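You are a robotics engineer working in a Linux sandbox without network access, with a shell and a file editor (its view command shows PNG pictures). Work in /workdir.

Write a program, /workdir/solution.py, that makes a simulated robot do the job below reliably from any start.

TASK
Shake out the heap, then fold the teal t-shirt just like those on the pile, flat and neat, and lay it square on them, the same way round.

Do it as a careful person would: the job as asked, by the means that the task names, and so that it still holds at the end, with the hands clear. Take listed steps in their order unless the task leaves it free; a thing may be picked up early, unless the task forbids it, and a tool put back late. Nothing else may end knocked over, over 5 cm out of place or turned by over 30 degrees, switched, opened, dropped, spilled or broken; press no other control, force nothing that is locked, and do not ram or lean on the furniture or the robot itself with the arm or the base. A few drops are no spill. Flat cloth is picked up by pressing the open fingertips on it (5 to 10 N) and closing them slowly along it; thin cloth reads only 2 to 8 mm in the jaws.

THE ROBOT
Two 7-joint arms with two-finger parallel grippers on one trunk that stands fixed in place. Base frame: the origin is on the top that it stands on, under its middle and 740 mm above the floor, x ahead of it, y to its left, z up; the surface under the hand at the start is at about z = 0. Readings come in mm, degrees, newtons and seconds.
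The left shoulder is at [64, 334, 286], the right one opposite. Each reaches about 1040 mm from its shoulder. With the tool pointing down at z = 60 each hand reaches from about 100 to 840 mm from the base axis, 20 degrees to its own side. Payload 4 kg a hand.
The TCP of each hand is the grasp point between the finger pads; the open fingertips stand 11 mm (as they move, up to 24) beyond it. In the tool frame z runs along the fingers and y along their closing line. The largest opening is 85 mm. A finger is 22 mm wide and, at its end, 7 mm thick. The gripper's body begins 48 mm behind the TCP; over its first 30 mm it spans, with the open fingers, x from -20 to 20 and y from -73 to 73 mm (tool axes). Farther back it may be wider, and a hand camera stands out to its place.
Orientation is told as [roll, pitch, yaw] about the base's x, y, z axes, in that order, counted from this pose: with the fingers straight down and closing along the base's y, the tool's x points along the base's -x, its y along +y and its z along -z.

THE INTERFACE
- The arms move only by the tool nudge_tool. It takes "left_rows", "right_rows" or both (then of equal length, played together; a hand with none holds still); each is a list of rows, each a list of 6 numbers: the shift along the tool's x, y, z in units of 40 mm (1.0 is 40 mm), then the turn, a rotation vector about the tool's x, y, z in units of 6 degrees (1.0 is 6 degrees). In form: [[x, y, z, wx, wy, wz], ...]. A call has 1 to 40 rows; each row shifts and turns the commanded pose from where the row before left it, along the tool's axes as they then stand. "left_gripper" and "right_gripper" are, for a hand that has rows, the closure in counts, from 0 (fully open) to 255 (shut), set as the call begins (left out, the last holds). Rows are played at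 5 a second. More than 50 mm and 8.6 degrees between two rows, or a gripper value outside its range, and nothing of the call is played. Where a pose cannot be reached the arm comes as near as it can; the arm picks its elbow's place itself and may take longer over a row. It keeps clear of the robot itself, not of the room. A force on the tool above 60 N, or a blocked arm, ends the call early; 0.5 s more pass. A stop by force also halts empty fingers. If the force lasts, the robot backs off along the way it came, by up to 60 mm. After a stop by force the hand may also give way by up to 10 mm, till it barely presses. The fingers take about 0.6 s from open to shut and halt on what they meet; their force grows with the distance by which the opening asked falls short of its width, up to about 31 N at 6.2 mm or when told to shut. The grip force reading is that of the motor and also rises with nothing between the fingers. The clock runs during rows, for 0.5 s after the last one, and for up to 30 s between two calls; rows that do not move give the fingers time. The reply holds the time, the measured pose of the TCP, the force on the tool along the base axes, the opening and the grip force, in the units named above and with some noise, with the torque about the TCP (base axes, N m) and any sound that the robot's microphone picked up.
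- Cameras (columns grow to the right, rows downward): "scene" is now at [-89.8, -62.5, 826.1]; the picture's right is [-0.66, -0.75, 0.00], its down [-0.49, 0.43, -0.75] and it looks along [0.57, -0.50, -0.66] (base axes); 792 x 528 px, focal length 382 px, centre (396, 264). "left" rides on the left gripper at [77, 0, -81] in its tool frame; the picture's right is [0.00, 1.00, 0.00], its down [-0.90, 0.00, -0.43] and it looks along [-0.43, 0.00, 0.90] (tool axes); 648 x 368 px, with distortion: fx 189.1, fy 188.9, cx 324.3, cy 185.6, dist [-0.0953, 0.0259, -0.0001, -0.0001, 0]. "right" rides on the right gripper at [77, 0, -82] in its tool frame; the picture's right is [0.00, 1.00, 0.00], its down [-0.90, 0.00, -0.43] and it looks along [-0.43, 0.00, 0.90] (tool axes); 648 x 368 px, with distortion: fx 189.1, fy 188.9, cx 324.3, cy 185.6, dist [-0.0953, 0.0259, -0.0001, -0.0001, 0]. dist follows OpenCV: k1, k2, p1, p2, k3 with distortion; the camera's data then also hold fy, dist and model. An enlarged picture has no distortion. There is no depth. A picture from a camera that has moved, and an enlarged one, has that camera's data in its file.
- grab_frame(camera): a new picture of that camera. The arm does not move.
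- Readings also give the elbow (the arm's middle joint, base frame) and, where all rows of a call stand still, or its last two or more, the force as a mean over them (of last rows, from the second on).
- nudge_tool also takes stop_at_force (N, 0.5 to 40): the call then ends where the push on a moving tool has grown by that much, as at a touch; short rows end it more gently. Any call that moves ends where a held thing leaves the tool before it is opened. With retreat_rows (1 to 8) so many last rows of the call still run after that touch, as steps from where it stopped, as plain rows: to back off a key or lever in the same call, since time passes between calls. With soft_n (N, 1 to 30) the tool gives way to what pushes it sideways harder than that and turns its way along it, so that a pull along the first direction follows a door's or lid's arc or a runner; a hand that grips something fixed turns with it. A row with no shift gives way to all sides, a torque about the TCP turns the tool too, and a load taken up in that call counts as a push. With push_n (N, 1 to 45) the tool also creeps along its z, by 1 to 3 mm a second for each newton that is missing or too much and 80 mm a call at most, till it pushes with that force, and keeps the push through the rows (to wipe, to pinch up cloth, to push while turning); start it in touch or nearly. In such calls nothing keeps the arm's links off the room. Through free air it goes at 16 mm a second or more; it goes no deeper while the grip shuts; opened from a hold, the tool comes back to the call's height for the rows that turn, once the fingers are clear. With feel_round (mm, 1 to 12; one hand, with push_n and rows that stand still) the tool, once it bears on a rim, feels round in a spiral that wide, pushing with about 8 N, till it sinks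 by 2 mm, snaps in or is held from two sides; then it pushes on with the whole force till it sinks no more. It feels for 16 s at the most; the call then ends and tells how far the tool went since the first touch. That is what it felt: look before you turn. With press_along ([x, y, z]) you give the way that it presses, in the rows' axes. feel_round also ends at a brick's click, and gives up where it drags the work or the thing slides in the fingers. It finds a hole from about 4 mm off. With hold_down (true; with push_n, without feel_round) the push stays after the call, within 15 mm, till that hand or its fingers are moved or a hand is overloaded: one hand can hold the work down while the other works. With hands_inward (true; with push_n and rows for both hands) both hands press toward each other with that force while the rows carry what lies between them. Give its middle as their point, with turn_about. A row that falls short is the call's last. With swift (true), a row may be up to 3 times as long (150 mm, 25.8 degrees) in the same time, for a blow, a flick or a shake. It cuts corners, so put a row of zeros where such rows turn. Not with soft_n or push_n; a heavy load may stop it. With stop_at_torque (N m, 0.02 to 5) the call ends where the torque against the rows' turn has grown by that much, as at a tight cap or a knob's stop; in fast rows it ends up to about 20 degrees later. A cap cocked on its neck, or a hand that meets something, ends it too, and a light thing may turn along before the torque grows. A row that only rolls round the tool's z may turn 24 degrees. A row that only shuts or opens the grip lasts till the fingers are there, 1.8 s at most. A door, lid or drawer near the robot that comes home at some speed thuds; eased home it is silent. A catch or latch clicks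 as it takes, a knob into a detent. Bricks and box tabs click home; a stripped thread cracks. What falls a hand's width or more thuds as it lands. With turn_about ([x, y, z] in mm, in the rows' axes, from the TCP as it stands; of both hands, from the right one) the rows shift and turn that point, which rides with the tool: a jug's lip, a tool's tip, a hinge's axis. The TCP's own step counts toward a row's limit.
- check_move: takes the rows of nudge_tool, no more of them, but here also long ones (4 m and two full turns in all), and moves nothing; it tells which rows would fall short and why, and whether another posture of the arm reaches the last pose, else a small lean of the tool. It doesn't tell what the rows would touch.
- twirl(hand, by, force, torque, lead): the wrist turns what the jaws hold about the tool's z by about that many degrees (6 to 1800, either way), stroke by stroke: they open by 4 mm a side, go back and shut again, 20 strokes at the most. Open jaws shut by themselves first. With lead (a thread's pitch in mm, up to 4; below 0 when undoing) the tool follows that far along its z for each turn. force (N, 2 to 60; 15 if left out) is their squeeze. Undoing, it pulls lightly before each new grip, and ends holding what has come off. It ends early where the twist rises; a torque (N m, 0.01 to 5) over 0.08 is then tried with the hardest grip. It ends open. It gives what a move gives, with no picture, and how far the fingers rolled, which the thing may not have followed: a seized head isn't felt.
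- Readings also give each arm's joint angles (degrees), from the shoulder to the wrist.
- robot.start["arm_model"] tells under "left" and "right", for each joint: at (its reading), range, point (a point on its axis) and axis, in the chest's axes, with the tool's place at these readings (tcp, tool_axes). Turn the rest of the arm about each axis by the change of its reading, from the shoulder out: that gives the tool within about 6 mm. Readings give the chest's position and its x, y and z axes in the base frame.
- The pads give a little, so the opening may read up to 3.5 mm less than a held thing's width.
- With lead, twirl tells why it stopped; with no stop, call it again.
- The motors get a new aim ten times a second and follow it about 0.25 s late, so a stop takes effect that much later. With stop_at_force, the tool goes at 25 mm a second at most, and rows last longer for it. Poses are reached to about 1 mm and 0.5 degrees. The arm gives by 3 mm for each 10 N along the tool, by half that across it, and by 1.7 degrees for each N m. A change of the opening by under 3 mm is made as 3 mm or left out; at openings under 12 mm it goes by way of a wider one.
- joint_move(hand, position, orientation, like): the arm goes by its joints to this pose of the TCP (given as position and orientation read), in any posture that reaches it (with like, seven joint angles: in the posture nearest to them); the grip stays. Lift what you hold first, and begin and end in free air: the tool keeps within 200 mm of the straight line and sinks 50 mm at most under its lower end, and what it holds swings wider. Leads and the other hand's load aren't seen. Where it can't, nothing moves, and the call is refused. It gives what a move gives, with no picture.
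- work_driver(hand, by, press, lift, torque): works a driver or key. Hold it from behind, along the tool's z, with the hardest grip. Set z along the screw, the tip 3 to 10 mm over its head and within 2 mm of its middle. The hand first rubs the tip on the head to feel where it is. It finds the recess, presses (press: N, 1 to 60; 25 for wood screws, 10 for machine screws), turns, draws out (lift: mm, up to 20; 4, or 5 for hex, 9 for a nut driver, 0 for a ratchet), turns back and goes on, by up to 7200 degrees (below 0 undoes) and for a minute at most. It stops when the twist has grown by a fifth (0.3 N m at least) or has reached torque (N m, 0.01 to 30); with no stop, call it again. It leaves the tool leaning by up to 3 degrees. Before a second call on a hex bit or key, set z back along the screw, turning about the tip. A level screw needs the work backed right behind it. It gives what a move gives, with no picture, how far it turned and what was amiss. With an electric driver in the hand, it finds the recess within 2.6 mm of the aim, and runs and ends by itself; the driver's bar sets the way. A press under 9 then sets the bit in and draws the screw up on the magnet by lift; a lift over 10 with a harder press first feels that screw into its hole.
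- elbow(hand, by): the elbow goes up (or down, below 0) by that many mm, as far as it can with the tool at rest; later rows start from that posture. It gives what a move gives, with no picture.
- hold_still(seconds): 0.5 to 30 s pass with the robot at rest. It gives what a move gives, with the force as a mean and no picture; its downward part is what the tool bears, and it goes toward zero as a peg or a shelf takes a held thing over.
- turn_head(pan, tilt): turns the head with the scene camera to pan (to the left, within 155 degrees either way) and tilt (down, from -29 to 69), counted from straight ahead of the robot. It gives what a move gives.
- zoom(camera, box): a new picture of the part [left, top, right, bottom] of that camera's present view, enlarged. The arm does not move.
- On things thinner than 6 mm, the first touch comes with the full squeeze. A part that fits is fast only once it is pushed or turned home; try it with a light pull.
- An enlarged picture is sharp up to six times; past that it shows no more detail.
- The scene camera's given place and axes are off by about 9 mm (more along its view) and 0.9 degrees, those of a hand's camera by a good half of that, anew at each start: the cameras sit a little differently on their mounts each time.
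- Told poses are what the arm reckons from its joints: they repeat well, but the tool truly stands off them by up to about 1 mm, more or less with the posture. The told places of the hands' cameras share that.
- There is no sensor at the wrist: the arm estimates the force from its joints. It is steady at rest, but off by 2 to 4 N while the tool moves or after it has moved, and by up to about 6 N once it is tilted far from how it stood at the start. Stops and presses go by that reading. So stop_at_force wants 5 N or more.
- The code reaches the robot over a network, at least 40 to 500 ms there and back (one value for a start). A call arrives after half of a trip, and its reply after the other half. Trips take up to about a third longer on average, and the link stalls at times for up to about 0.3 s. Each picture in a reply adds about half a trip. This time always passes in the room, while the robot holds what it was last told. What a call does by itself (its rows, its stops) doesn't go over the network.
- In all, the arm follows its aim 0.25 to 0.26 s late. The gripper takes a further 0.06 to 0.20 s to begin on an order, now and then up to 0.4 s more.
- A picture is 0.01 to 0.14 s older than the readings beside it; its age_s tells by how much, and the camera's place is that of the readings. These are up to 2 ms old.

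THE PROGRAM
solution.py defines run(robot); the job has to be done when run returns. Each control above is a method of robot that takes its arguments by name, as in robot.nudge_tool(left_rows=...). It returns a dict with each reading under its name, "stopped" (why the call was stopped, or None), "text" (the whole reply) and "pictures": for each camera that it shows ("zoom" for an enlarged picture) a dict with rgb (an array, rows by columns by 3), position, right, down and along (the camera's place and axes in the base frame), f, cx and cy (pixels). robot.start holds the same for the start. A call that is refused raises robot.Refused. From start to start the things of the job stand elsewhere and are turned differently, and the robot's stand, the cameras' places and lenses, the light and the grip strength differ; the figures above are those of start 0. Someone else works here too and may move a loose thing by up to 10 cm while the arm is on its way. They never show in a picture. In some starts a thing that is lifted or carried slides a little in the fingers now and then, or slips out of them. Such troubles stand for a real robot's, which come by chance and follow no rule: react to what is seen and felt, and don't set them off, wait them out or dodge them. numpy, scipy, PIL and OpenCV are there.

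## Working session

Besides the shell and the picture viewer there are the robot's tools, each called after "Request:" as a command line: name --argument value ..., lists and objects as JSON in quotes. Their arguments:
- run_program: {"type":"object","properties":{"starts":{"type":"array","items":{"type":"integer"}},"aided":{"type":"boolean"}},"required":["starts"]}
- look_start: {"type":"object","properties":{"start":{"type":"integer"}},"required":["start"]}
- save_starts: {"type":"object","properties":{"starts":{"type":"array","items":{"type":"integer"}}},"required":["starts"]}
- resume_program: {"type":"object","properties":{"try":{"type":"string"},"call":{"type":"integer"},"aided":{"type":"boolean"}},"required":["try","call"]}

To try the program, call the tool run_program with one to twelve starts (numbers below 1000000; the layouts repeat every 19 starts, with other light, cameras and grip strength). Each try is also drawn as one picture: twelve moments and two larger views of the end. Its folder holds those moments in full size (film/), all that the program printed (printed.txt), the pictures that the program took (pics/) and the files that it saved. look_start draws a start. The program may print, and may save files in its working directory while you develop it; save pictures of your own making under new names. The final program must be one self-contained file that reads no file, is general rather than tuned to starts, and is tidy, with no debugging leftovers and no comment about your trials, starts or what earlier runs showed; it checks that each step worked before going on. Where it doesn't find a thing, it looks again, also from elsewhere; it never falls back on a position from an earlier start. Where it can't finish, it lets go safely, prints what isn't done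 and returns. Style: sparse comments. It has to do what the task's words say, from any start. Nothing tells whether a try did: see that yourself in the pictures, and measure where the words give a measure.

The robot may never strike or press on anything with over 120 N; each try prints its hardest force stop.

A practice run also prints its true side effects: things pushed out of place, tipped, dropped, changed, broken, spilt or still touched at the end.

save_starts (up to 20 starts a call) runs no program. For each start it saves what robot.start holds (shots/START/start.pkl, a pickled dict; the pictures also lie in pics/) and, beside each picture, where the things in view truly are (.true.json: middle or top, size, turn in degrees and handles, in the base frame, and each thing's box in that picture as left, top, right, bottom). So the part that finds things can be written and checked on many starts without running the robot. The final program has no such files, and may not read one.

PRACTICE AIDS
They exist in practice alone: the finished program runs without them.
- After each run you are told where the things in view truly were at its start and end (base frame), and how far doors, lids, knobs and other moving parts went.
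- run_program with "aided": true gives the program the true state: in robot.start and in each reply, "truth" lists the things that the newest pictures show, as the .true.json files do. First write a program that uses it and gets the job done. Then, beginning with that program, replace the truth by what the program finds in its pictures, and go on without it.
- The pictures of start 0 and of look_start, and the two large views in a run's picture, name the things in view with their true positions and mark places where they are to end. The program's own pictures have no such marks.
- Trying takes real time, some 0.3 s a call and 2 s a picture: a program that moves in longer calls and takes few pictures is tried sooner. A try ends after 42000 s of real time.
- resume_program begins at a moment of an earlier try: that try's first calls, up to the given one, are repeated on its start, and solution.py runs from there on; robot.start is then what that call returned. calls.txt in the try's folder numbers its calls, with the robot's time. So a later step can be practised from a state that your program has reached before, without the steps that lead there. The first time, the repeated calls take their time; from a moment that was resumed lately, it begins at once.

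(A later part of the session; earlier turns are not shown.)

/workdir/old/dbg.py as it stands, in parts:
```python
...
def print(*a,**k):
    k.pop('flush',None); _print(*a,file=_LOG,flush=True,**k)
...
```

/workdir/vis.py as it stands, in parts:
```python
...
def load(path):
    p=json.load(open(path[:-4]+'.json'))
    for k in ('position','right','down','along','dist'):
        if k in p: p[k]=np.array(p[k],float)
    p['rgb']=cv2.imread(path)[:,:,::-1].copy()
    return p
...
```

```bash
cd /workdir && cat src/a_kin.py dbg.py exp.py mk.sh lg.sh ed.py
```

```text
import itertools
import math

import cv2
import numpy as np
from scipy import ndimage, optimize
from scipy.spatial.transform import Rotation

HANDS = ("left", "right")
OTHER = {"left": "right", "right": "left"}
UP = np.array([0.0, 0.0, 1.0])
TOOL_DOWN = np.diag([-1.0, 1.0, -1.0])
POST = np.array([[0.0, 0.0, 0.0], [-160.0, 0.0, 760.0]])
HEAD = np.array([-160.0, 0.0, 830.0])
POST_FOOT = np.array([[-65.0, 0.0], [50.0, 0.0]])


class Failed(Exception):
    """The job cannot go on."""


class Spoilt(Exception):
    """The shirt has to be spread out anew."""


def norm(v):
    v = np.asarray(v)
    return np.sqrt(np.einsum("...i,...i->...", v, v))


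def cross(a, b):
    return a[..., [1, 2, 0]] * b[..., [2, 0, 1]] - a[..., [2, 0, 1]] * b[..., [1, 2, 0]]


def dot(a, b):
    return (a * b).sum(-1)


def excess(value, scale):
    return (np.maximum(value, 0) / scale) ** 2


def unit(v):
    v = np.asarray(v, float)
    return v / np.maximum(norm(v), 1e-9)[..., None]


def heading(a):
    return np.stack([np.cos(a), np.sin(a)], -1)


def bearing(v):
    return np.arctan2(v[..., 1], v[..., 0])


def left_of(v):
    return np.stack([-v[..., 1], v[..., 0]], -1)


def wrap(a):
    return (a + np.pi) % (2 * np.pi) - np.pi


def at(xy, z):
    xy = np.asarray(xy, float)[..., :2]
    return np.concatenate([xy, np.broadcast_to(z, xy.shape[:-1])[..., None]], -1)


def spin(axis, a):
    a = np.asarray(a, float)
    i, j = (axis + 1) % 3, (axis + 2) % 3
    R = np.zeros(a.shape + (3, 3))
    R[..., axis, axis] = 1
    R[..., i, i] = R[..., j, j] = np.cos(a)
    R[..., j, i] = np.sin(a)
    R[..., i, j] = -R[..., j, i]
    return R


def attitude(a):
    """Tool axes from (yaw, lean about the closing line, lean across it)."""
    a = np.asarray(a, float)
    return spin(2, a[..., 0]) @ spin(1, a[..., 1]) @ spin(0, a[..., 2]) @ TOOL_DOWN


def attitude_of(R):
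    M = R @ TOOL_DOWN
    a = np.array([math.atan2(M[1, 0], M[0, 0]), -math.asin(np.clip(M[2, 0], -1, 1)), math.atan2(M[2, 1], M[2, 2])])
    return a


def rotvec(R):
    return Rotation.from_matrix(R.reshape(-1, 3, 3)).as_rotvec().reshape(R.shape[:-2] + (3,))


def rotmat(w):
    return Rotation.from_rotvec(w.reshape(-1, 3)).as_matrix().reshape(w.shape[:-1] + (3, 3))


def segment_distance(p, a, b):
    p, b = p - a, b - a
    t = np.clip(np.einsum("...i,...i->...", p, b) / np.maximum(dot(b, b), 1e-9), 0, 1)
    return norm(p - t[..., None] * b)


class Arm:
    """Kinematics of one arm; every method takes batches."""

    LINK_BALLS = [(1, 3, 0.3, 55), (1, 3, 0.55, 50), (1, 3, 0.8, 55), (1, 3, 1.0, 72),
                  (3, 5, 0.35, 50), (3, 5, 0.7, 50), (3, 5, 1.0, 66)]
    TOOL_BALLS = [(0, 0, -230, 48), (0, 0, -165, 48), (55, 0, -160, 35), (0, 0, -105, 42), (77, 25, -88, 22),
                  (77, -25, -88, 22), (0, 42, -62, 24), (0, -42, -62, 24), (0, 0, -25, 20)]
    RADII = np.array([b[3] for b in LINK_BALLS + TOOL_BALLS], np.float32)

    def __init__(self, model, chest):
        R, t, points, axes = np.eye(3), np.zeros(3), [], []
        for p, a, q in zip(np.array(model["point"]) + chest, unit(model["axis"]), np.radians(model["at"])):
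            points.append(R @ p + t)
            axes.append(R @ a)
            back = rotmat(-q * a)
            t, R = t + R @ (p - back @ p), R @ back
        self.points = np.array(points)
        self.axis = np.abs(axes).argmax(1)
        self.sign = np.sign(np.array(axes)[range(7), self.axis])
        self.tcp = R @ (np.array(model["tcp"]) + chest) + t
        self.axes = np.round(R @ np.array(model["tool_axes"]).T)
        self.low, self.high = np.radians(model["range"]).T
        self.shoulder = np.r_[self.points[0, :2], self.points[1, 2]]
        self.upper, self.fore = np.diff(self.points[[1, 3, 5], 2])
        self.hand = self.tcp[2] - self.points[5, 2]

    def forward(self, q):
        """TCP, tool axes, and the joints' places and axes."""
        steps = np.diff(np.vstack([self.points, self.tcp]), axis=0)
        cos, sin = np.cos(q)[..., None], np.sin(self.sign * q)[..., None]
        frame = [np.broadcast_to(e, q.shape[:-1] + (3,)) for e in np.eye(3)]
        p = np.broadcast_to(self.points[0], q.shape[:-1] + (3,))
        joints, axes = [], []
        for k, axis in enumerate(self.axis):
            joints.append(p)
            axes.append(frame[axis] * self.sign[k])
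            i, j, c, s = (axis + 1) % 3, (axis + 2) % 3, cos[..., k, :], sin[..., k, :]
            frame[i], frame[j] = c * frame[i] + s * frame[j], c * frame[j] - s * frame[i]
            p = p + sum(e * step for e, step in zip(frame, steps[k]) if abs(step) > 0.3)
        return p, np.stack(frame, -1) @ self.axes, np.stack(joints, -2), np.stack(axes, -2)

    def inverse(self, p, R, twist, flip=False, rounds=3):
        """Joint angles for a pose, with the third joint at twist, and by how much they miss it."""
        goal = p - self.hand * R[..., 2] - self.shoulder
        twist = np.broadcast_to(twist, goal.shape[:-1])
        aim = goal
        for _ in range(rounds):
            bend = np.arccos(np.clip((norm(aim) ** 2 - self.upper ** 2 - self.fore ** 2) / (2 * self.upper * self.fore), -1, 1))
            a, b = self.fore * np.sin(bend) * np.cos(twist), self.fore * np.sin(bend) * np.sin(twist)
            r = np.sqrt(np.maximum(aim[..., 0] ** 2 + aim[..., 1] ** 2 - b * b, 0))
            lift = np.arctan2(r, aim[..., 2]) - np.arctan2(a, self.upper + self.fore * np.cos(bend))
            turn = wrap(bearing(aim) - np.arctan2(b, r))
            fore = spin(2, turn) @ spin(1, lift) @ spin(2, twist) @ spin(1, bend)
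            M = np.swapaxes(fore, -1, -2) @ R @ self.axes.T
            side = np.where((M[..., 0, 2] < 0) != flip, -1.0, 1.0)
            q = np.stack([turn, lift, twist, bend, np.arctan2(side * M[..., 1, 2], side * M[..., 0, 2]),
                          side * np.arccos(np.clip(M[..., 2, 2], -1, 1)),
                          np.arctan2(side * M[..., 2, 1], -side * M[..., 2, 0])], -1) * self.sign
            miss = p - self.forward(q)[0]
            aim = aim + miss
        return q, norm(miss)

    def follow(self, q, p, R):
        """The joints' way along poses (..., n, 3): the robot takes the least joint motion."""
        way = []
        for k in range(p.shape[-2]):
            here, frame, joints, axes = self.forward(q)
            turn = 0.5 * cross(np.swapaxes(frame, -1, -2), np.swapaxes(R[..., k, :, :], -1, -2)).sum(-2)
            e = np.concatenate([(p[..., k, :] - here) / 400, turn], -1)
            J = np.concatenate([cross(axes, here[..., None, :] - joints) / 400, axes], -1)
            step = J @ np.linalg.solve(np.swapaxes(J, -1, -2) @ J + 5e-4 * np.eye(6), e[..., None])
            q = q + np.clip(step[..., 0], -0.5, 0.5)
            way.append(q)
        way = np.stack(way, -2)
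        return way, norm(self.forward(way)[0] - p)

    def balls(self, q):
        p, R, joints, _ = self.forward(q)
        links = [joints[..., a, :] * (1 - t) + joints[..., b, :] * t for a, b, t, _ in self.LINK_BALLS]
        tool = p[..., None, :] + np.array(self.TOOL_BALLS, float)[:, :3] @ np.swapaxes(R, -1, -2)
        return np.concatenate([np.stack(links, -2), tool], -2).astype(np.float32)

    def slack(self, q):
        return np.degrees(np.minimum(q - self.low, self.high - q).min(-1))


def gap_between(a, b, radii_a=Arm.RADII, radii_b=Arm.RADII):
    square = dot(a, a)[..., :, None] + dot(b, b)[..., None, :] - 2 * a @ np.swapaxes(b, -1, -2)
    return (np.sqrt(np.abs(square)) - radii_a[:, None] - radii_b).min((-1, -2))

import pickle, time, sys, os, traceback
np.set_printoptions(precision=1,suppress=True,linewidth=170)
T0=time.time()
_LOG=open('log.txt','w')
_print=print
def log(*a): _print('%5.0f'%(time.time()-T0),*a,file=_LOG,flush=True)
class D: truth=None; n=0; calls=0
def shirt_truth():
    t=[t for t in D.truth or [] if t['name']=='teal t-shirt']
    return t[0] if t else None
_call=Rig.call
def call(self,name,**a):
    D.calls+=1
    try: r=_call(self,name,**a)
    except self.robot.Refused as e:
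        log('  refused',name,str(e)[:200]); raise
    if r.get('truth'): D.truth=r['truth']
    if r.get('stopped'): log('  stopped',D.calls,name,r['stopped'])
    for l in str(r.get('text','')).split('\n'):
        if 'leant' in l: log('  LEANT',D.calls,l[:200])
    return r
Rig.call=call
_play=Rig.play
def play(self,poses,jaws=None,**o):
    ok=_play(self,poses,jaws,**o)
    if not ok: log('  short',D.calls,[(h,(self.pose(h)[0]-poses[h][0][-1]).round()) for h in poses],[(h,self.now[h+'_position'],self.now[h+'_joint angles'],self.now[h+'_contact_force'],'free %.0f'%self.plan.clearance(h,self.balls(h))) for h in poses],'gap %.0f'%gap_between(self.balls('left'),self.balls('right')))
    return ok
Rig.play=play
_perform=Rig.perform
def perform(self,plan,*a,**o):
    log(' perform at call',D.calls,'t %.0f'%self.now['time_s'],'cost %.1f'%plan.cost,*['%s %s>%s a%s'%(h[0],s.tips[1].round(),s.tips[-2].round(),np.degrees(s.angles[1]-(s.keys[1].yaw,0,0)).round()) for h,s in plan.items()])
    pickle.dump({h:dict(tips=s.tips,angles=s.angles,way=s.way) for h,s in plan.items()},open('plan%03d.pkl'%D.calls,'wb'))
    ok=_perform(self,plan,*a,**o); log(' done',ok,'call',D.calls,'t %.0f'%self.now['time_s']); return ok
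Rig.perform=perform
_jaws=Rig.jaws
def jaws(self,hands,opening,**o):
    before=[self.now[h+'_opening'] for h in hands]; F=[self.now[h+'_contact_force'][2] for h in hands]
    ok=_jaws(self,hands,opening,**o); log('  jaws',opening,before,'>',[self.now[h+'_opening'] for h in hands],'Fz',F,[self.now[h+'_contact_force'][2] for h in hands]); return ok
Rig.jaws=jaws
_travel=Rig.travel
def travel(self,hand,goal):
    ok=_travel(self,hand,goal); off=np.degrees(np.abs(self.joints(hand)-goal).max())
    if not ok or off>8: log('  travel',hand,ok,'off %.0f'%off,np.degrees(self.joints(hand)).round(),np.degrees(goal).round())
    return ok
Rig.travel=travel
_look=Job.look
def look(self,points,z,pile=False,hands=HANDS):
    s=_look(self,points,z,pile,hands); D.n+=1
    t=shirt_truth()
    log('look',D.n,'call',D.calls,s.view.camera,'mid',s.middle,'area %.0f ink %.0f blind %.2f'%(s.area,s.inked,s.blind.mean()),'eye',s.view.frame()[0].round(), '' if not t else 'top %s open %s'%(t.get('top_z'),t.get('lies_open')))
    pic=dict(s.view.picture); pic['rgb']=np.array(pic['rgb'])
    pickle.dump(dict(pic=pic,cam=s.view.camera,mounts=dict(self.mounts),balls=s.view.balls,wood=self.wood[s.view.camera],z=z,mid=s.middle,pile=pile,truth=D.truth,call=D.calls,
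                     room=room_data(self.plan.room)),open('look%02d.pkl'%D.n,'wb'))
    return s
Job.look=look
def room_data(r):
    p=r.pile
    return (r.middle,r.axes,r.half,r.walls),p and (p.origin,float(p.angle),p.length,p.width,p.height)
def save_state(job):
    pickle.dump(dict(room=room_data(job.plan.room),mounts=job.mounts,wood=job.wood,sites=[(c,s.origin,float(s.angle)) for c,s in job.sites],arm_model=job.rig.robot.start['arm_model']),open('state.pkl','wb'))
def resumed(robot,folder):
    S=pickle.load(open('/workdir/runs/'+folder+'/state.pkl','rb'))
    robot.start=dict(robot.hold_still(seconds=0.5),arm_model=S['arm_model'])
    job=Job(robot); job.plan.room=Room(*S['room'][0]); job.plan.room.pile=Stack(*S['room'][1]); job.mounts.update(S['mounts']); job.wood=S['wood']
    job.sites=[(c,Frame(o,a)) for c,o,a in S['sites']]; save_state(job)
    return job
def variant():
    for i in range(100):
        try: os.close(os.open('/tmp/claim_%d'%i,os.O_CREAT|os.O_EXCL)); log('variant',i); return i
        except FileExistsError: pass
def guarded(f):
    def run(robot):
        try: f(robot)
        except Exception: log(traceback.format_exc()); _print('ERR',traceback.format_exc()[-300:])
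    return run
def snap(job,point,name,r=330):
    v=np.asarray(point,float)-np.array([-100,0,826.])
    job.rig.call('turn_head',pan=float(np.degrees(bearing(v))),tilt=float(np.clip(np.degrees(np.arctan2(-v[2],norm(v[:2]))),-29,69)))
    px=int(382*r/norm(v))
    pic=job.rig.call('zoom',camera='scene',box=[396-px,max(264-px,0),396+px,min(264+px,528)])['pictures']['zoom']
    cv2.imwrite('snap_%s.png'%name,np.array(pic['rgb'])[:,:,::-1])

def traced(cls,name):
    f=getattr(cls,name)
    def g(self,*a,**k):
        log('>',name,*[np.round(x) if isinstance(x,(np.ndarray,list)) and name!='rehang' else x for x in a if isinstance(x,(np.ndarray,list,bool,int,float))]); t=time.time()
        r=f(self,*a,**k)
        if r is False: log('<',name,'False %.0fs'%(time.time()-t))
        return r
    setattr(cls,name,g)
for n in ('trail','stretch','hang','turn_in','fold_sides','fold_hem','put_on_pile'): traced(Job,n)
traced(Rig,'solve_on')
_pat=Pattern.__init__
def pat(self,sight):
    _pat(self,sight); log(' pattern match %.2f flaw %.0f collar %.0f sides %.0f %.0f up %s'%(self.match,self.flaw(),self.flaw(lambda u,v:u>400),self.flaw(lambda u,v:v>120),self.flaw(lambda u,v:v<-120),self.face_up),self.frame.world(210,0).round(),np.degrees(self.frame.angle).round())
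Pattern.__init__=pat
@guarded
def run(robot):
    V=variant()
    P.update(drag=(70,130)[V%2],hem=(88,80)[V//2%2],attempts=11,slip=25); log('P',P)
    job=Job(robot)
    job.survey(); save_state(job)
    p=job.plan.room.pile
    log('pile',p.middle,np.degrees(p.angle).round(1),round(p.length),round(p.width))
    log('sites',[(round(c,1),f.world(210,0).round(),np.degrees(f.angle).round()) for c,f in job.sites])
    shape=job.spread()
    strip=job.fold_sides(shape.frame)
    packet=job.fold_hem(strip)
    job.put_on_pile(packet)
    s=job.look(ring(p.middle,150),58,True)
    r=as_stack(s,70,p.angle); log('end',r.length,r.width,r.misfit,r.stray,p.local(r.middle)+(p.length/2,0),np.degrees(wrap(r.angle-p.angle)))
    log([t for t in D.truth if 'teal' in t['name']])
    snap(job,at(p.middle,50),'end',170)
#!/bin/bash
cd /workdir; rm -f /tmp/claim_* v/a.png; cat src/[a-y]_*.py dbg.py exp.py > solution.py; python3 -m py_compile solution.py; date
#!/bin/bash
for d in "$@"; do echo "== $d"; sed 's/np.float64//g;s/array//g' $d/log.txt | cut -c1-260; done
import re
def sub(f,a,b):
    f='/workdir/src/'+f; s=open(f).read(); assert s.count(a)==1,(f,a,s.count(a)); open(f,'w').write(s.replace(a,b))
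def between(f,a,b,new):
    f='/workdir/src/'+f; s=open(f).read(); assert s.count(a)==1,(f,a,s.count(a)); i=s.index(a); j=s.index(b,i+1) if b else len(s); open(f,'w').write(s[:i]+new+s[j:])
```

```bash
cd /workdir && cat pk.py en.py fin.py sn.py t_sites.py offl.py; ls runs | tail -15; ls runs/030_start3; ./lg.sh runs/030_start3 | head -120
```

```text
from offl import *
import sys
def patim(s,size,label,p=None):
    im,g=lookim(s,size=size,label=label,marks=False,reach=310)
    if s.area>70000:
        p=p or Pattern(s)
        for q,o in zip(pix(g,p.frame.world(*p.EDGE.T)),p.off):
            cv2.circle(im,tuple(q.tolist()),1,(0,255,0) if abs(o)<9 else (0,0,255) if o<0 else (255,128,0),-1)
        cv2.putText(im,'m%.2f f%.0f'%(p.match,p.flaw()),(3,size-8),0,0.45,(0,255,255),1)
    return cv2.resize(im,(size,size))
if __name__=='__main__':
    first=int(sys.argv[1]); cols=int(sys.argv[2]); size=int(sys.argv[3]); rows=[]
    for d in sys.argv[4:]:
        ims=[]
        for f in sorted(glob.glob(d+'/look*.pkl'))[first:]:
            s=loadlook(f); ims.append(patim(s,size,d.split('start')[1]+':'+f[-6:-4]+' A%.0f'%(s.area/1000)))
        while len(ims)%cols: ims.append(np.zeros((size,size,3),'u1'))
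        rows+=ims
    tile(rows,cols)
from offl import *
import sys
S=int(sys.argv[1]); ims=[]
for d in sys.argv[2:]:
    if not os.path.exists(d+'/snap_end.png'): continue
    fs=sorted(glob.glob(d+'/look*.pkl')); row=[]
    for f,r in zip((fs[-4],fs[-3],fs[-1]),(240,170,170)):
        s=loadlook(f); im,g=lookim(s,reach=r,size=S,label=d.split('start')[1]+':'+f[-6:-4],marks=False)
        if f==fs[-1]:
            p=s.room.pile; cv2.polylines(im,[pix(g,p.world(np.array([0,0,-229,-229]),np.array([1,-1,-1,1])*94.5))],True,(0,255,255),1)
        row.append(cv2.resize(im,(S,S)))
    ims+=row+[cv2.resize(cv2.imread(d+'/snap_end.png'),(S,S),interpolation=cv2.INTER_AREA)]
tile(ims,8 if S<=240 else 4)
from offl import *
import sys
def report(d,f=None):
    f=f or sorted(glob.glob(d+'/look*.pkl'))[-1]
    L=pickle.load(open(f,'rb')); T=L['truth']
    t=[t for t in T if t['name']=='teal t-shirt'][0]
    P=[t for t in T if 'folded' in t['name']]
    x,y,a=pickle.load(open('/workdir/piles.pkl','rb'))[0][int(d.split('start')[1])%19]
    F=Frame((x,y),np.radians(a)); c=F.local(np.array(t['corners'])); o=np.array(t['own_corners'])
    print(d[5:],'corners',c.round().astype(int).tolist(),'hem',np.c_[F.local(o[:2]),o[:2,2]].round().astype(int).tolist(),'neck',F.local(np.array(t['neck'])).round(),'top',t['top_z'],'mid',F.local(np.array(t['centre'])).round())
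    return T
if __name__=='__main__':
    for d in sys.argv[1:]:
        if os.path.exists(d+'/snap_end.png'): T=report(d)
from offl import *
import sys
ims=[]
S=int(sys.argv[2])
for d in sys.argv[3:]:
    for f in sorted(glob.glob(d+'/snap_*.png')+glob.glob(d+'/look*.pkl'),key=os.path.getmtime):
        if f.endswith('png'):
            im=cv2.resize(cv2.imread(f),(S,S),interpolation=cv2.INTER_AREA); cv2.putText(im,f.split('snap_')[1][:-4],(3,14),0,0.5,(0,255,255),1)
        else:
            s=loadlook(f); im=cv2.resize(lookim(s,size=S,label=f[-6:-4]+' A%.0f'%(s.area/1000))[0],(S,S))
        ims.append(im)
tile(ims,int(sys.argv[1]))
from offl import *
import sys
from multiprocessing import Pool
heaps=pickle.load(open('piles.pkl','rb'))[1]
def one(i):
    Pl=layout(i); t=time.time(); pile=Pl.room.pile
    try: S=best_sites(Pl,np.array(heaps[i][:2],float))
    except Failed: S=[]
    put=[]
    for p in PAIRS:
        r=Pl.solve(both(p,lambda s: putting_down(pile.fold,s,42)),rounds=7); put.append('%.1f/%.1f'%(r.cost,r.fault)+str([np.degrees(s.angles[-2][1]*np.cos(s.angles[-2][0]-s.keys[-2].yaw)).round() for s in r.values()]).replace('np.float64',''))
    return i,S,'%d pile %s %.0f put %s | %s  %.0fs'%(i,pile.middle.round(),np.degrees(pile.angle),put,[(round(float(c),1),*f.world(210,0).round().astype(int).tolist(),int(np.degrees(f.angle))) for c,f in S[:3]],time.time()-t)
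if __name__=='__main__':
    with Pool(2) as p: R=p.map(one,range(19),1)
    for r in R: print(r[2])
    pickle.dump({i:[(c,f.origin,float(f.angle)) for c,f in S] for i,S,_ in R},open('sites.pkl','wb'))
import glob,json,pickle,time,os
def log(*a): print(*a)
for f in sorted(glob.glob('/workdir/src/[a-y]_*.py')): exec(compile(open(f).read(),f,'exec'))
np.set_printoptions(precision=1,suppress=True,linewidth=170)
def loadpic(path):
    p=json.load(open(path[:-4]+'.json')); p['rgb']=cv2.imread(path)[:,:,::-1].copy(); return p
def startof(i): return pickle.load(open(f'/workdir/shots/{i%19}/start.pkl','rb'))
def show(im): return np.ascontiguousarray(np.clip(im,0,255).astype('u1')[::-1,::-1,::-1])
def pix(grid,xy): 
    i=grid.n-1-grid.index(np.asarray(xy,float)); return np.round(i[...,::-1]).astype(np.int32)
def tile(ims,cols,out='v/a.png'):
    ims=list(ims)
    while len(ims)%cols: ims.append(ims[0]*0)
    cv2.imwrite(out,np.vstack([np.hstack(ims[i:i+cols]) for i in range(0,len(ims),cols)]))
def layout(i):
    i%=19
    P=Planner(startof(i)); P.room=Room(*pickle.load(open('/workdir/rooms.pkl','rb'))[i])
    x,y,a=pickle.load(open('/workdir/piles.pkl','rb'))[0][i]; a=np.radians(a)
    P.room.pile=Stack(np.array([x,y])+114.5*heading(a),a,229,189,42)
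    return P
def base_map(P,g):
    r=P.room
    im=np.zeros((g.n,g.n,3))+40
    im[r.inside(g.xy)>0]=(170,130,90); im[r.from_wall(g.xy)<0]=(120,120,120)
    im[P.from_robot(g.xy)<0]=(0,0,0); im[r.from_pile(g.xy)<0]=(0,120,130)
    if r.pile: im[norm(g.xy-r.pile.origin)<20]=(255,0,0)
    return show(im)
def draw_arms(im,g,P,qs):
    B=[(b,r,h) for h,q in qs.items() for b,r in zip(P.arms[h].balls(q),Arm.RADII)]
    for b,r,h in sorted(B,key=lambda t:t[0][2]):
        c=int(80+b[2]/4); col=(c,c//3,c//3) if h=='left' else (c//3,c//3,c)
        cv2.circle(im,tuple(pix(g,b[:2]).tolist()),int(r/g.cell),col,-1); cv2.circle(im,tuple(pix(g,b[:2]).tolist()),int(r/g.cell),(0,0,0),1)
    return im
def loadlook(f):
    L=pickle.load(open(f,'rb')); room=Room(*L['room'][0])
    if L['room'][1]: room.pile=Stack(*L['room'][1])
    v=View(L['pic'],L['cam'],L['mounts'],L['balls'])
    s=Sight(v,L['wood'],room,L['mid'],L['z'],L['mid'] if L['pile'] else None)
    t=[t for t in L['truth'] or [] if t['name']=='teal t-shirt']
    s.truth=t[0] if t else None; s.L=L; s.room=room
    return s
def lookim(s,reach=300,size=380,label='',marks=True):
    g=Grid(s.middle,reach,2*reach/size); rgb,_=s.view.top(g,s.z)
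    im=show(rgb*min(2.2,95/np.median(s.rgb[s.mask].mean(-1))))
    if marks:
        if s.truth:
            for k,c in enumerate(s.truth['own_corners']+[s.truth['neck']]): cv2.circle(im,tuple(pix(g,c[:2]).tolist()),3,((0,0,255),(0,0,255),(0,255,255),(0,255,255),(255,0,255))[k],-1)
        for p in pix(g,s.outline[::6]): 
            if 0<=p[0]<g.n and 0<=p[1]<g.n: im[p[1],p[0]]=(255,255,255)
    cv2.putText(im,label,(3,14),0,0.5,(0,255,255),1)
    return im,g
028_start7
028_start8
029_start0
030_start0
030_start1
030_start10
030_start12
030_start14
030_start15
030_start18
030_start2
030_start3
030_start4
030_start5
030_start7
calls.txt
film
film.png
log.txt
look01.pkl
look02.pkl
look03.pkl
look04.pkl
look05.pkl
look06.pkl
look07.pkl
look08.pkl
look09.pkl
look10.pkl
look11.pkl
look12.pkl
pics
plan028.pkl
plan041.pkl
plan058.pkl
plan077.pkl
plan091.pkl
plan105.pkl
plan122.pkl
printed.txt
snap_end.png
solution.py
state.pkl
== runs/030_start3
    0 variant 11
    0 P {'inset': 8, 'drag': 130, 'hem': 80, 'jaws': 44, 'attempts': 11, 'slip': 25}
   28 look 1 call 11 left mid [ 214.1 -246.5] area 25764 ink 80 blind 0.00 eye [ 165. -242.  583.] top 112.0 open 0.2
   34 look 2 call 14 left mid [344.1 290.3] area 36720 ink 5740 blind 0.00 eye [314. 269. 565.] top 112.0 open 0.2
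   83   travel right True off 8 [  7.  -3. -23.  85.  -9.  91.  42.] [ 15.  -3. -16.  85.  -8.  91.  41.]
   99 look 3 call 25 left mid [350.9 293.2] area 36164 ink 5680 blind 0.00 eye [331. 288. 541.] top 112.0 open 0.2
  102 look 4 call 28 right mid [ 216.5 -255. ] area 28380 ink 64 blind 0.00 eye [ 223. -241.  570.] top 112.0 open 0.2
  102 pile [348.8 291.8] 213.2 215 174
  102 sites [((1.2), ([330., -45.]), (-13.0)), ((1.8), ([ 311., -107.]), (-37.0)), ((2.1), ([ 341., -113.]), (109.0)), ((2.5), ([315., -97.]), (42.0)), ((3.7), ([351., -79.]), (179.0))]
  102 > trail
  104  perform at call 28 t 61 cost 0.5 r [ 137. -183.    0.]>[487.  28.  15.] a[211. -28.   8.]
  130   jaws 0 [45.1] > [2.5] Fz [5.0] [1.1]
  258   jaws 30 [2.0] > [30.0] Fz [0.6] [0.5]
  266  done True call 37 t 84
  270 look 5 call 41 left mid [245.7 -55.4] area 59580 ink 568 blind 0.19 eye [324. -29. 545.] top 59.0 open 0.43
  270 > stretch
  272  perform at call 41 t 89 cost 0.8 r [ 159. -168.    0.]>[530. -57.  15.] a[  1. -19.   7.] l [490.  18.   0.]>[228. 152.  15.] a[171. -10.  -3.]
  337   jaws 0 [46.5, 45.6] > [5.3, 2.5] Fz [8.6, 3.6] [6.9, 4.2]
  508   jaws 30 [4.5, 2.5] > [30.5, 29.7] Fz [1.0, 1.4] [-0.1, 1.1]
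  521  done True call 54 t 126
  530 look 6 call 58 right mid [326.9 -46.1] area 108648 ink 4536 blind 0.11 eye [283. -75. 541.] top 37.0 open 0.74
  530  pattern match 0.64 flaw 163 collar 4 sides 21 163 up True [361. -14.] 187.0
  530 > hang [[ 45. 131.]
 [317. 224.]] True
  531  perform at call 58 t 132 cost 0.3 r [ 284. -250.   -1.]>[ 385. -288.    8.] a[ -2. -11.  -1.] l [ 542. -122.   -1.]>[ 138. -134.    8.] a[178.   0.   1.]
  672   jaws 0 [40.9, 40.9] > [4.5, 3.9] Fz [4.3, 4.3] [6.6, 4.6]
  854   jaws 30 [4.5, 3.6] > [30.5, 29.7] Fz [0.5, 1.1] [-0.5, -0.1]
  870  done True call 71 t 179
  881 look 7 call 77 left mid [333.4 -60.3] area 144484 ink 0 blind 0.03 eye [353. -72. 552.] top 26.0 open 0.97
  882  pattern match 0.98 flaw 14 collar 5 sides 6 14 up False [328. -60.] 346.0
  882 > fold_sides
  882 > turn_in 1 [[ 15. 137.  45.]
 [311. 228. -16.]] 10
  882  perform at call 77 t 187 cost 0.0 r [174. 122.   0.]>[151.  33.  10.] a[-1. -1. -0.] l [483. 136.   0.]>[ 422. -100.   10.] a[180.   0.  -1.]
  934   jaws 0 [40.3, 40.9] > [3.1, 3.6] Fz [4.0, 3.1] [2.7, 3.3]
 1005   jaws 30 [3.1, 3.6] > [30.5, 29.7] Fz [2.1, -0.6] [-0.2, -1.2]
 1018  done True call 87 t 210
 1025 look 8 call 91 left mid [319.5 -94.2] area 107328 ink 0 blind 0.00 eye [329. -33. 559.] top 25.0 open 0.73
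 1025 side 1 line [80.  94.5] got [76.9 87.1]
 1025 > turn_in -1 [[ 24. 125.  55.]
 [322. 220.  -5.]] 20
 1026  perform at call 91 t 218 cost 0.0 l [ 114. -119.    0.]>[133. -51.  20.] a[-1. -0.  0.] r [ 376. -291.    0.]>[436. -74.  20.] a[-1. -2.  1.]
 1144   jaws 0 [39.5, 40.3] > [3.9, 4.5] Fz [3.0, 4.9] [3.7, 4.4]
 1195   jaws 30 [3.9, 3.9] > [30.0, 30.0] Fz [2.2, 0.4] [1.1, -0.7]
 1207  done True call 101 t 245
 1211   travel right True off 8 [ 38.  -0. -10.  79.   0.  95.  -1.] [46. -1. -2. 79.  1. 95. -1.]
 1212 look 9 call 105 right mid [324.1 -62.4] area 69728 ink 0 blind 0.00 eye [331. -34. 549.] top 32.0 open 0.48
 1212 side -1 line [81.5 98.2] got [74.2 86.4]
 1212 > fold_hem
 1212 strip 429.84232825516506 164.83964574459793 4.325714176906071 6.047974074328039 sides [(73.3884886774541), (73.30290865443268)] end 353.6846565103301
 1212  perform at call 105 t 250 cost 0.4 l [141.  44.   0.]>[469. -51.  22.] a[178.  -8.  -6.] r [113. -55.   0.]>[ 441. -150.   22.] a[ 3. -1.  2.]
 1265   jaws 0 [41.2, 41.2] > [4.5, 4.5] Fz [11.5, 10.2] [10.6, 10.5]
 1349   jaws 30 [4.5, 4.5] > [30.0, 30.5] Fz [0.3, 0.3] [-0.5, -0.6]
 1369  done True call 115 t 278
 1376 look 10 call 119 right mid [403.4 -83.3] area 36512 ink 0 blind 0.00 eye [ 406. -104.  548.] top 48.0 open 0.26
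 1376 packet 221.03754406153035 171.47923905854447 3.0200969709745475 2.4182712552942576
 1376 > put_on_pile
 1379 look 11 call 122 left mid [351.9 295.4] area 36080 ink 5692 blind 0.00 eye [347. 300. 540.] top 48.0 open 0.26
 1380  perform at call 122 t 288 cost 0.4 l [327.   4.   0.]>[403. 404.  58.] a[179.  -8.  -1.] r [ 291. -116.    0.]>[471. 299.  58.] a[ 1. -1.  5.]
 1464   jaws 0 [45.6, 47.6] > [8.1, 8.4] Fz [8.7, 11.6] [11.1, 19.7]
 1647   jaws 30 [6.4, 6.4] > [30.5, 30.5] Fz [0.3, 1.0] [-0.2, 1.4]
 1666  done True call 131 t 314
 1669   travel left True off 10 [-17.   1.   9. 110.   6.  65. -58.] [ -8.   1.  19. 111.   6.  65. -58.]
 1673 look 12 call 135 right mid [353.8 300.9] area 42592 ink 4560 blind 0.00 eye [346. 247. 516.] top 78.0 open 0.29
 1673 end 239.1449078313987 186.47563615448087 5.391830481807162 9.452393895590134 [-10.   -5.2] -2.4865378738834227
 1673 [{'name': 'teal t-shirt', 'centre': [369.0, 311.0, 55.0], 'corners': [[496.0, 301.0, 58.0], [405.0, 428.0, 54.0], [223.0, 345.0, 45.0], [333.0, 170.0, 48.0]], 'top_z': 78.0, 'own_corners': [[331.0, 226.0, 51.0], [267.0, 311.0, 47.0], [329.0, 264.0, 63.0]
```

View /workdir/start0/pics/000_scene.png

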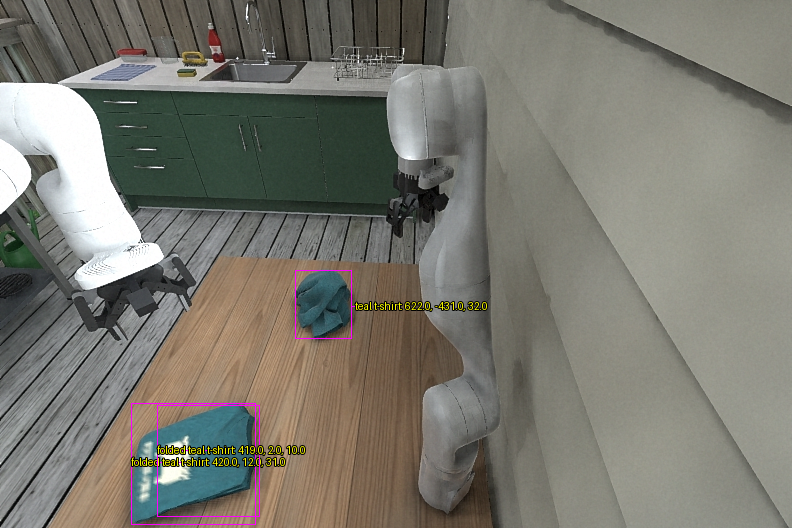

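```bash
cd /workdir && python3 en.py 230 runs/030_start{1,3,4,10,14,15,18} && python3 - <<'E'
import pickle
L=pickle.load(open('/workdir/runs/030_start3/look12.pkl','rb'))
for t in L['truth']: print(t)
E
cat runs/030_start3/printed.txt | tail -20
```

```text
{'name': 'teal t-shirt', 'centre': [369.0, 311.0, 55.0], 'corners': [[496.0, 301.0, 58.0], [405.0, 428.0, 54.0], [223.0, 345.0, 45.0], [333.0, 170.0, 48.0]], 'top_z': 78.0, 'own_corners': [[331.0, 226.0, 51.0], [267.0, 311.0, 47.0], [329.0, 264.0, 63.0], [316.0, 313.0, 48.0]], 'lies_open': 0.29, 'neck': [268.0, 245.0, 45.0]}
{'name': 'folded teal t-shirt', 'centre': [345.0, 291.0, 31.0], 'size': [189.0, 229.0, 21.0], 'yaw': 123.0, 'tilt': 0, 'foot_top_z': [21.0, 42.0]}
{'name': 'folded teal t-shirt', 'centre': [340.0, 286.0, 10.0], 'size': [189.0, 229.0, 21.0], 'yaw': 121.0, 'tilt': 0, 'foot_top_z': [-2.0, 22.0]}
```

View /workdir/v/a.png

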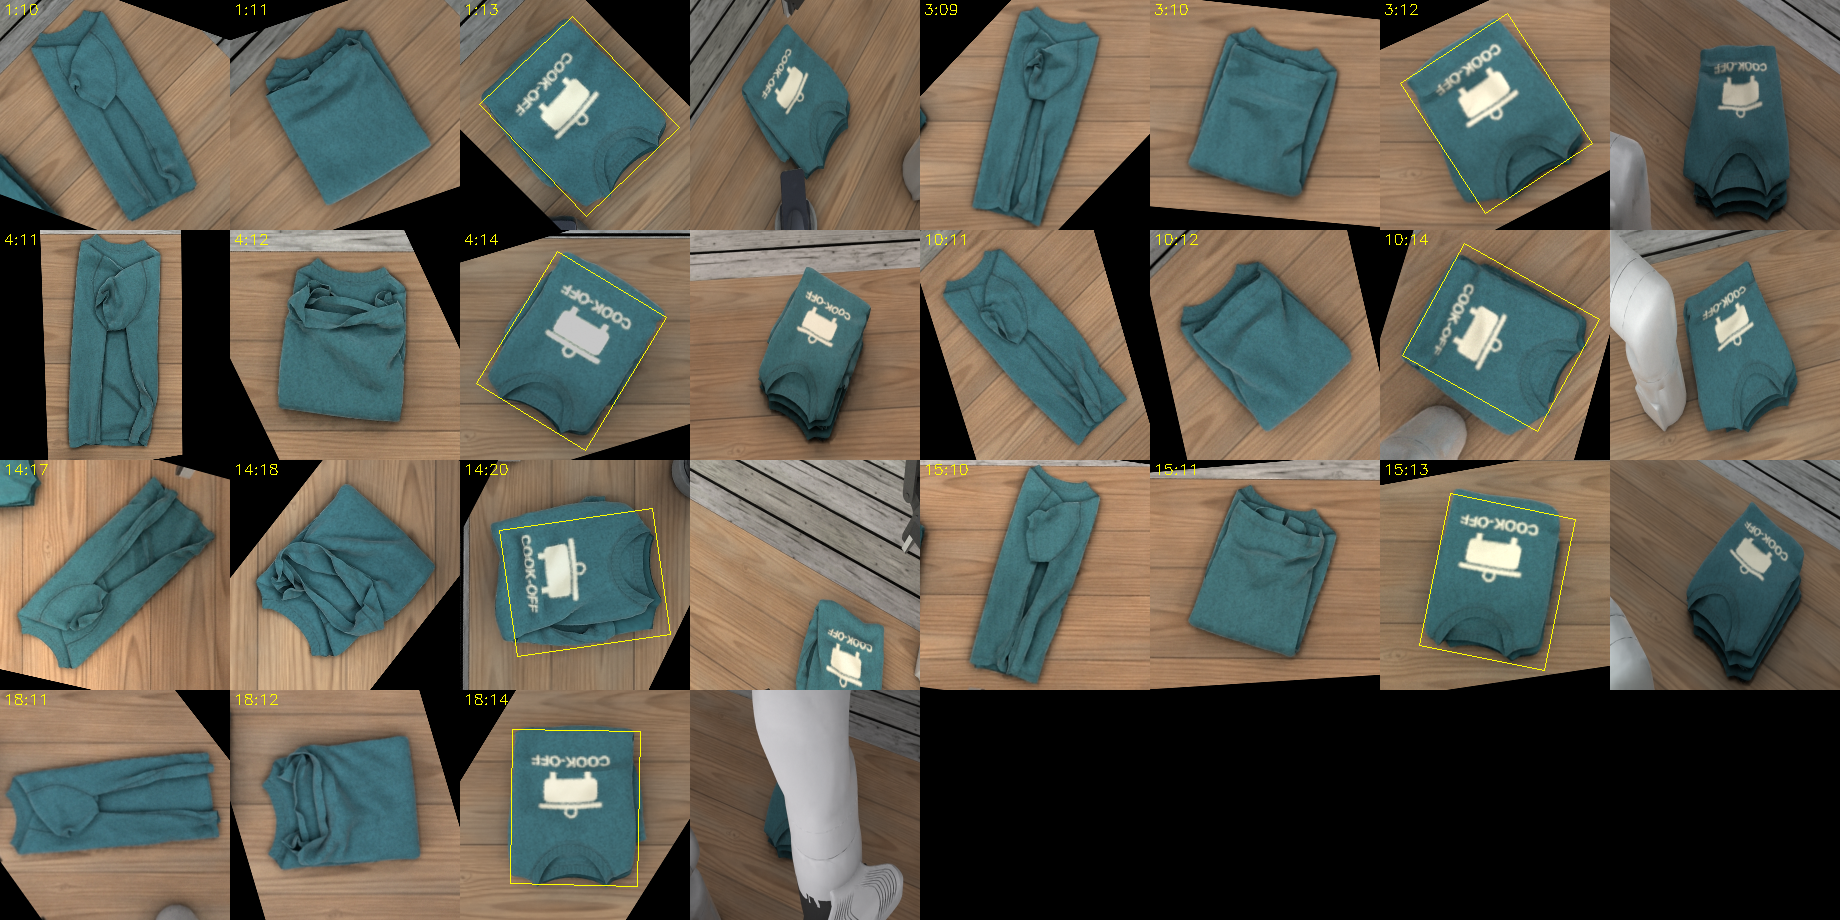

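```bash
cd /workdir && python3 pk.py 4 11 175 runs/030_start{0,2,5,7,14} && for s in 0 2 5 7; do ./lg.sh runs/030_start$s | grep -E "==|> (hang|trail|stretch)|pattern" | cut -c1-100 | tr '\n' '|' | sed 's/  */ /g' | cut -c1-1500; echo; done
```

```text
== runs/030_start0| 111 > trail| 307 > stretch| 523 pattern match 0.86 flaw 84 collar 7 sides 10 72 up True [ 621. -293.] 158.0| 523 > hang [[ 16. 137.]| 764 pattern match 0.71 flaw 48 collar 6 sides 48 31 up False [ 489. -287.] 200.0| 764 > hang [[ 12. -125.]| 769 > hang [[ 12. -125.]| 1018 pattern match 0.75 flaw 32 collar 5 sides 26 32 up True [ 589. -286.] 219.0| 1018 > hang [[ 20. -110.]| 1208 pattern match 0.60 flaw 31 collar 5 sides 31 31 up False [ 572. -296.] 225.0| 1208 > hang [[ 32. 117.]| 1212 > hang [[ 32. 117.]| 1438 pattern match 0.36 flaw 105 collar 31 sides 85 105 up False [ 480. -310.] 200.0| 1438 > stretch| 1663 pattern match 0.42 flaw 213 collar 14 sides 213 96 up False [ 636. -261.] 230.0| 1663 > trail| 1809 > stretch| 1947 pattern match 0.49 flaw 244 collar 149 sides 244 24 up True [ 652. -296.] 318.0| 1947 > hang [[ 21. 128.]| 2085 pattern match 0.63 flaw 82 collar 21 sides 82 44 up False [ 540. -304.] 24.0| 2085 > hang [[ 21. -126.]| 2089 > hang [[ 21. -126.]| 2092 > stretch|

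== runs/030_start2| 103 > trail| 328 > stretch| 535 pattern match 0.73 flaw 190 collar 8 sides 10 190 up True [ 240. -211.] 30.0| 535 > hang [[ 25. 144.]| 833 pattern match 0.67 flaw 58 collar 7 sides 58 26 up False [317. -65.] 352.0| 833 > hang [[ 38. -129.]| 1063 pattern match 0.80 flaw 55 collar 8 sides 41 19 up False [332. -60.] 347.0| 1063 > hang [[ 25. -128.]| 1323 pattern match 0.86 flaw 53 collar 7 sides 53 16 up False [332. -57.] 348.0| 1323 > hang [[ 15. -131.]| 1532 pattern match 0.92 flaw 28 collar 5 sides 26 28 up False [325. -61.] 347.0| 1532 > hang [[ 48. 135.]| 1721 pattern match 0.92 flaw 48 collar 4 sides 12 48 up False [344. -46.] 354.0| 1721 > hang [[ 15. 130.]| 1931 pattern match 0.84 flaw 37 collar 5 sides 12 37 up False [334. -37.] 352.0| 1931 > hang [[ 16. 132.]| 2101 pattern match 0.79 flaw 39 collar 5 sides 28 39 up False [322. -29.] 348.0| 2101 > hang [[ 54. -137.]| 2237 pattern match 0.73 flaw 72 collar 4 sides 72 35 up False [331. -54.] 349.0| 2237 > hang [[ 51. -139.]|

== runs/030_start5| 162 > trail| 439 > stretch| 439 > trail| 674 > stretch| 951 > trail| 1127 > stretch| 1394 pattern match 0.68 flaw 173 collar 7 sides 173 11 up False [-527. -55.] 34.0| 1394 > hang [[ 5. -135.]| 1650 pattern match 0.87 flaw 20 collar 6 sides 20 13 up False [-393. -95.] 62.0| 1650 > hang [[ 20. 123.]| 1828 pattern match 0.89 flaw 29 collar 6 sides 17 29 up False [-453. -105.] 154.0| 1828 > hang [[ 12. 137.]| 1984 pattern match 0.85 flaw 34 collar 4 sides 13 34 up False [-435. -115.] 149.0| 1984 > hang [[ 5. 140.]| 2156 pattern match 0.81 flaw 42 collar 4 sides 10 42 up False [-407. -48.] 174.0| 2156 > hang [[ 58. -124.]| 2301 pattern match 0.64 flaw 99 collar 6 sides 99 48 up False [-404. -39.] 175.0| 2301 > stretch|

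== runs/030_start7| 119 > trail| 361 > stretch| 564 pattern match 0.66 flaw 178 collar 4 sides 178 9 up False [ 318. -166.] 64.0| 564 > hang [[ 14. -143.]| 824 pattern match 0.75 flaw 59 collar 5 sides 59 17 up False [ 507. -139.] 19.0| 824 > hang [[ 19. -129.]| 1119 pattern match 0.88 flaw 58 collar 3 sides 58 13 up False [ 401. -247.] 23.0| 1119 > hang [[ 19. -131.]| 1397 pattern match 0.74 flaw 49 collar 6 sides 49 25 up False [ 449. -172.] 355.0| 1397 > hang [[ 15. -117.]| 1654 pattern match 0.69 flaw 64 collar 5 sides 64 27 up False [ 411. -249.] 19.0| 1654 > hang [[ 12. -126.]| 1666 > hang [[ 12. -126.]| 1867 pattern match 0.52 flaw 51 collar 6 sides 51 45 up True [ 440. -132.] 352.0| 1867 > hang [[ 32. -101.]| 2033 pattern match 0.64 flaw 53 collar 5 sides 25 53 up False [ 444. -198.] 65.0| 2033 > hang [[ 33. 126.]| 2206 pattern match 0.79 flaw 37 collar 6 sides 30 37 up False [ 481. -199.] 193.0| 2206 > hang [[ 40. -107.]| 2373 pattern match 0.77 flaw 80 collar 4 sides 80 52 up False [ 401. -243.] 25.0| 2373 > stretch|
```

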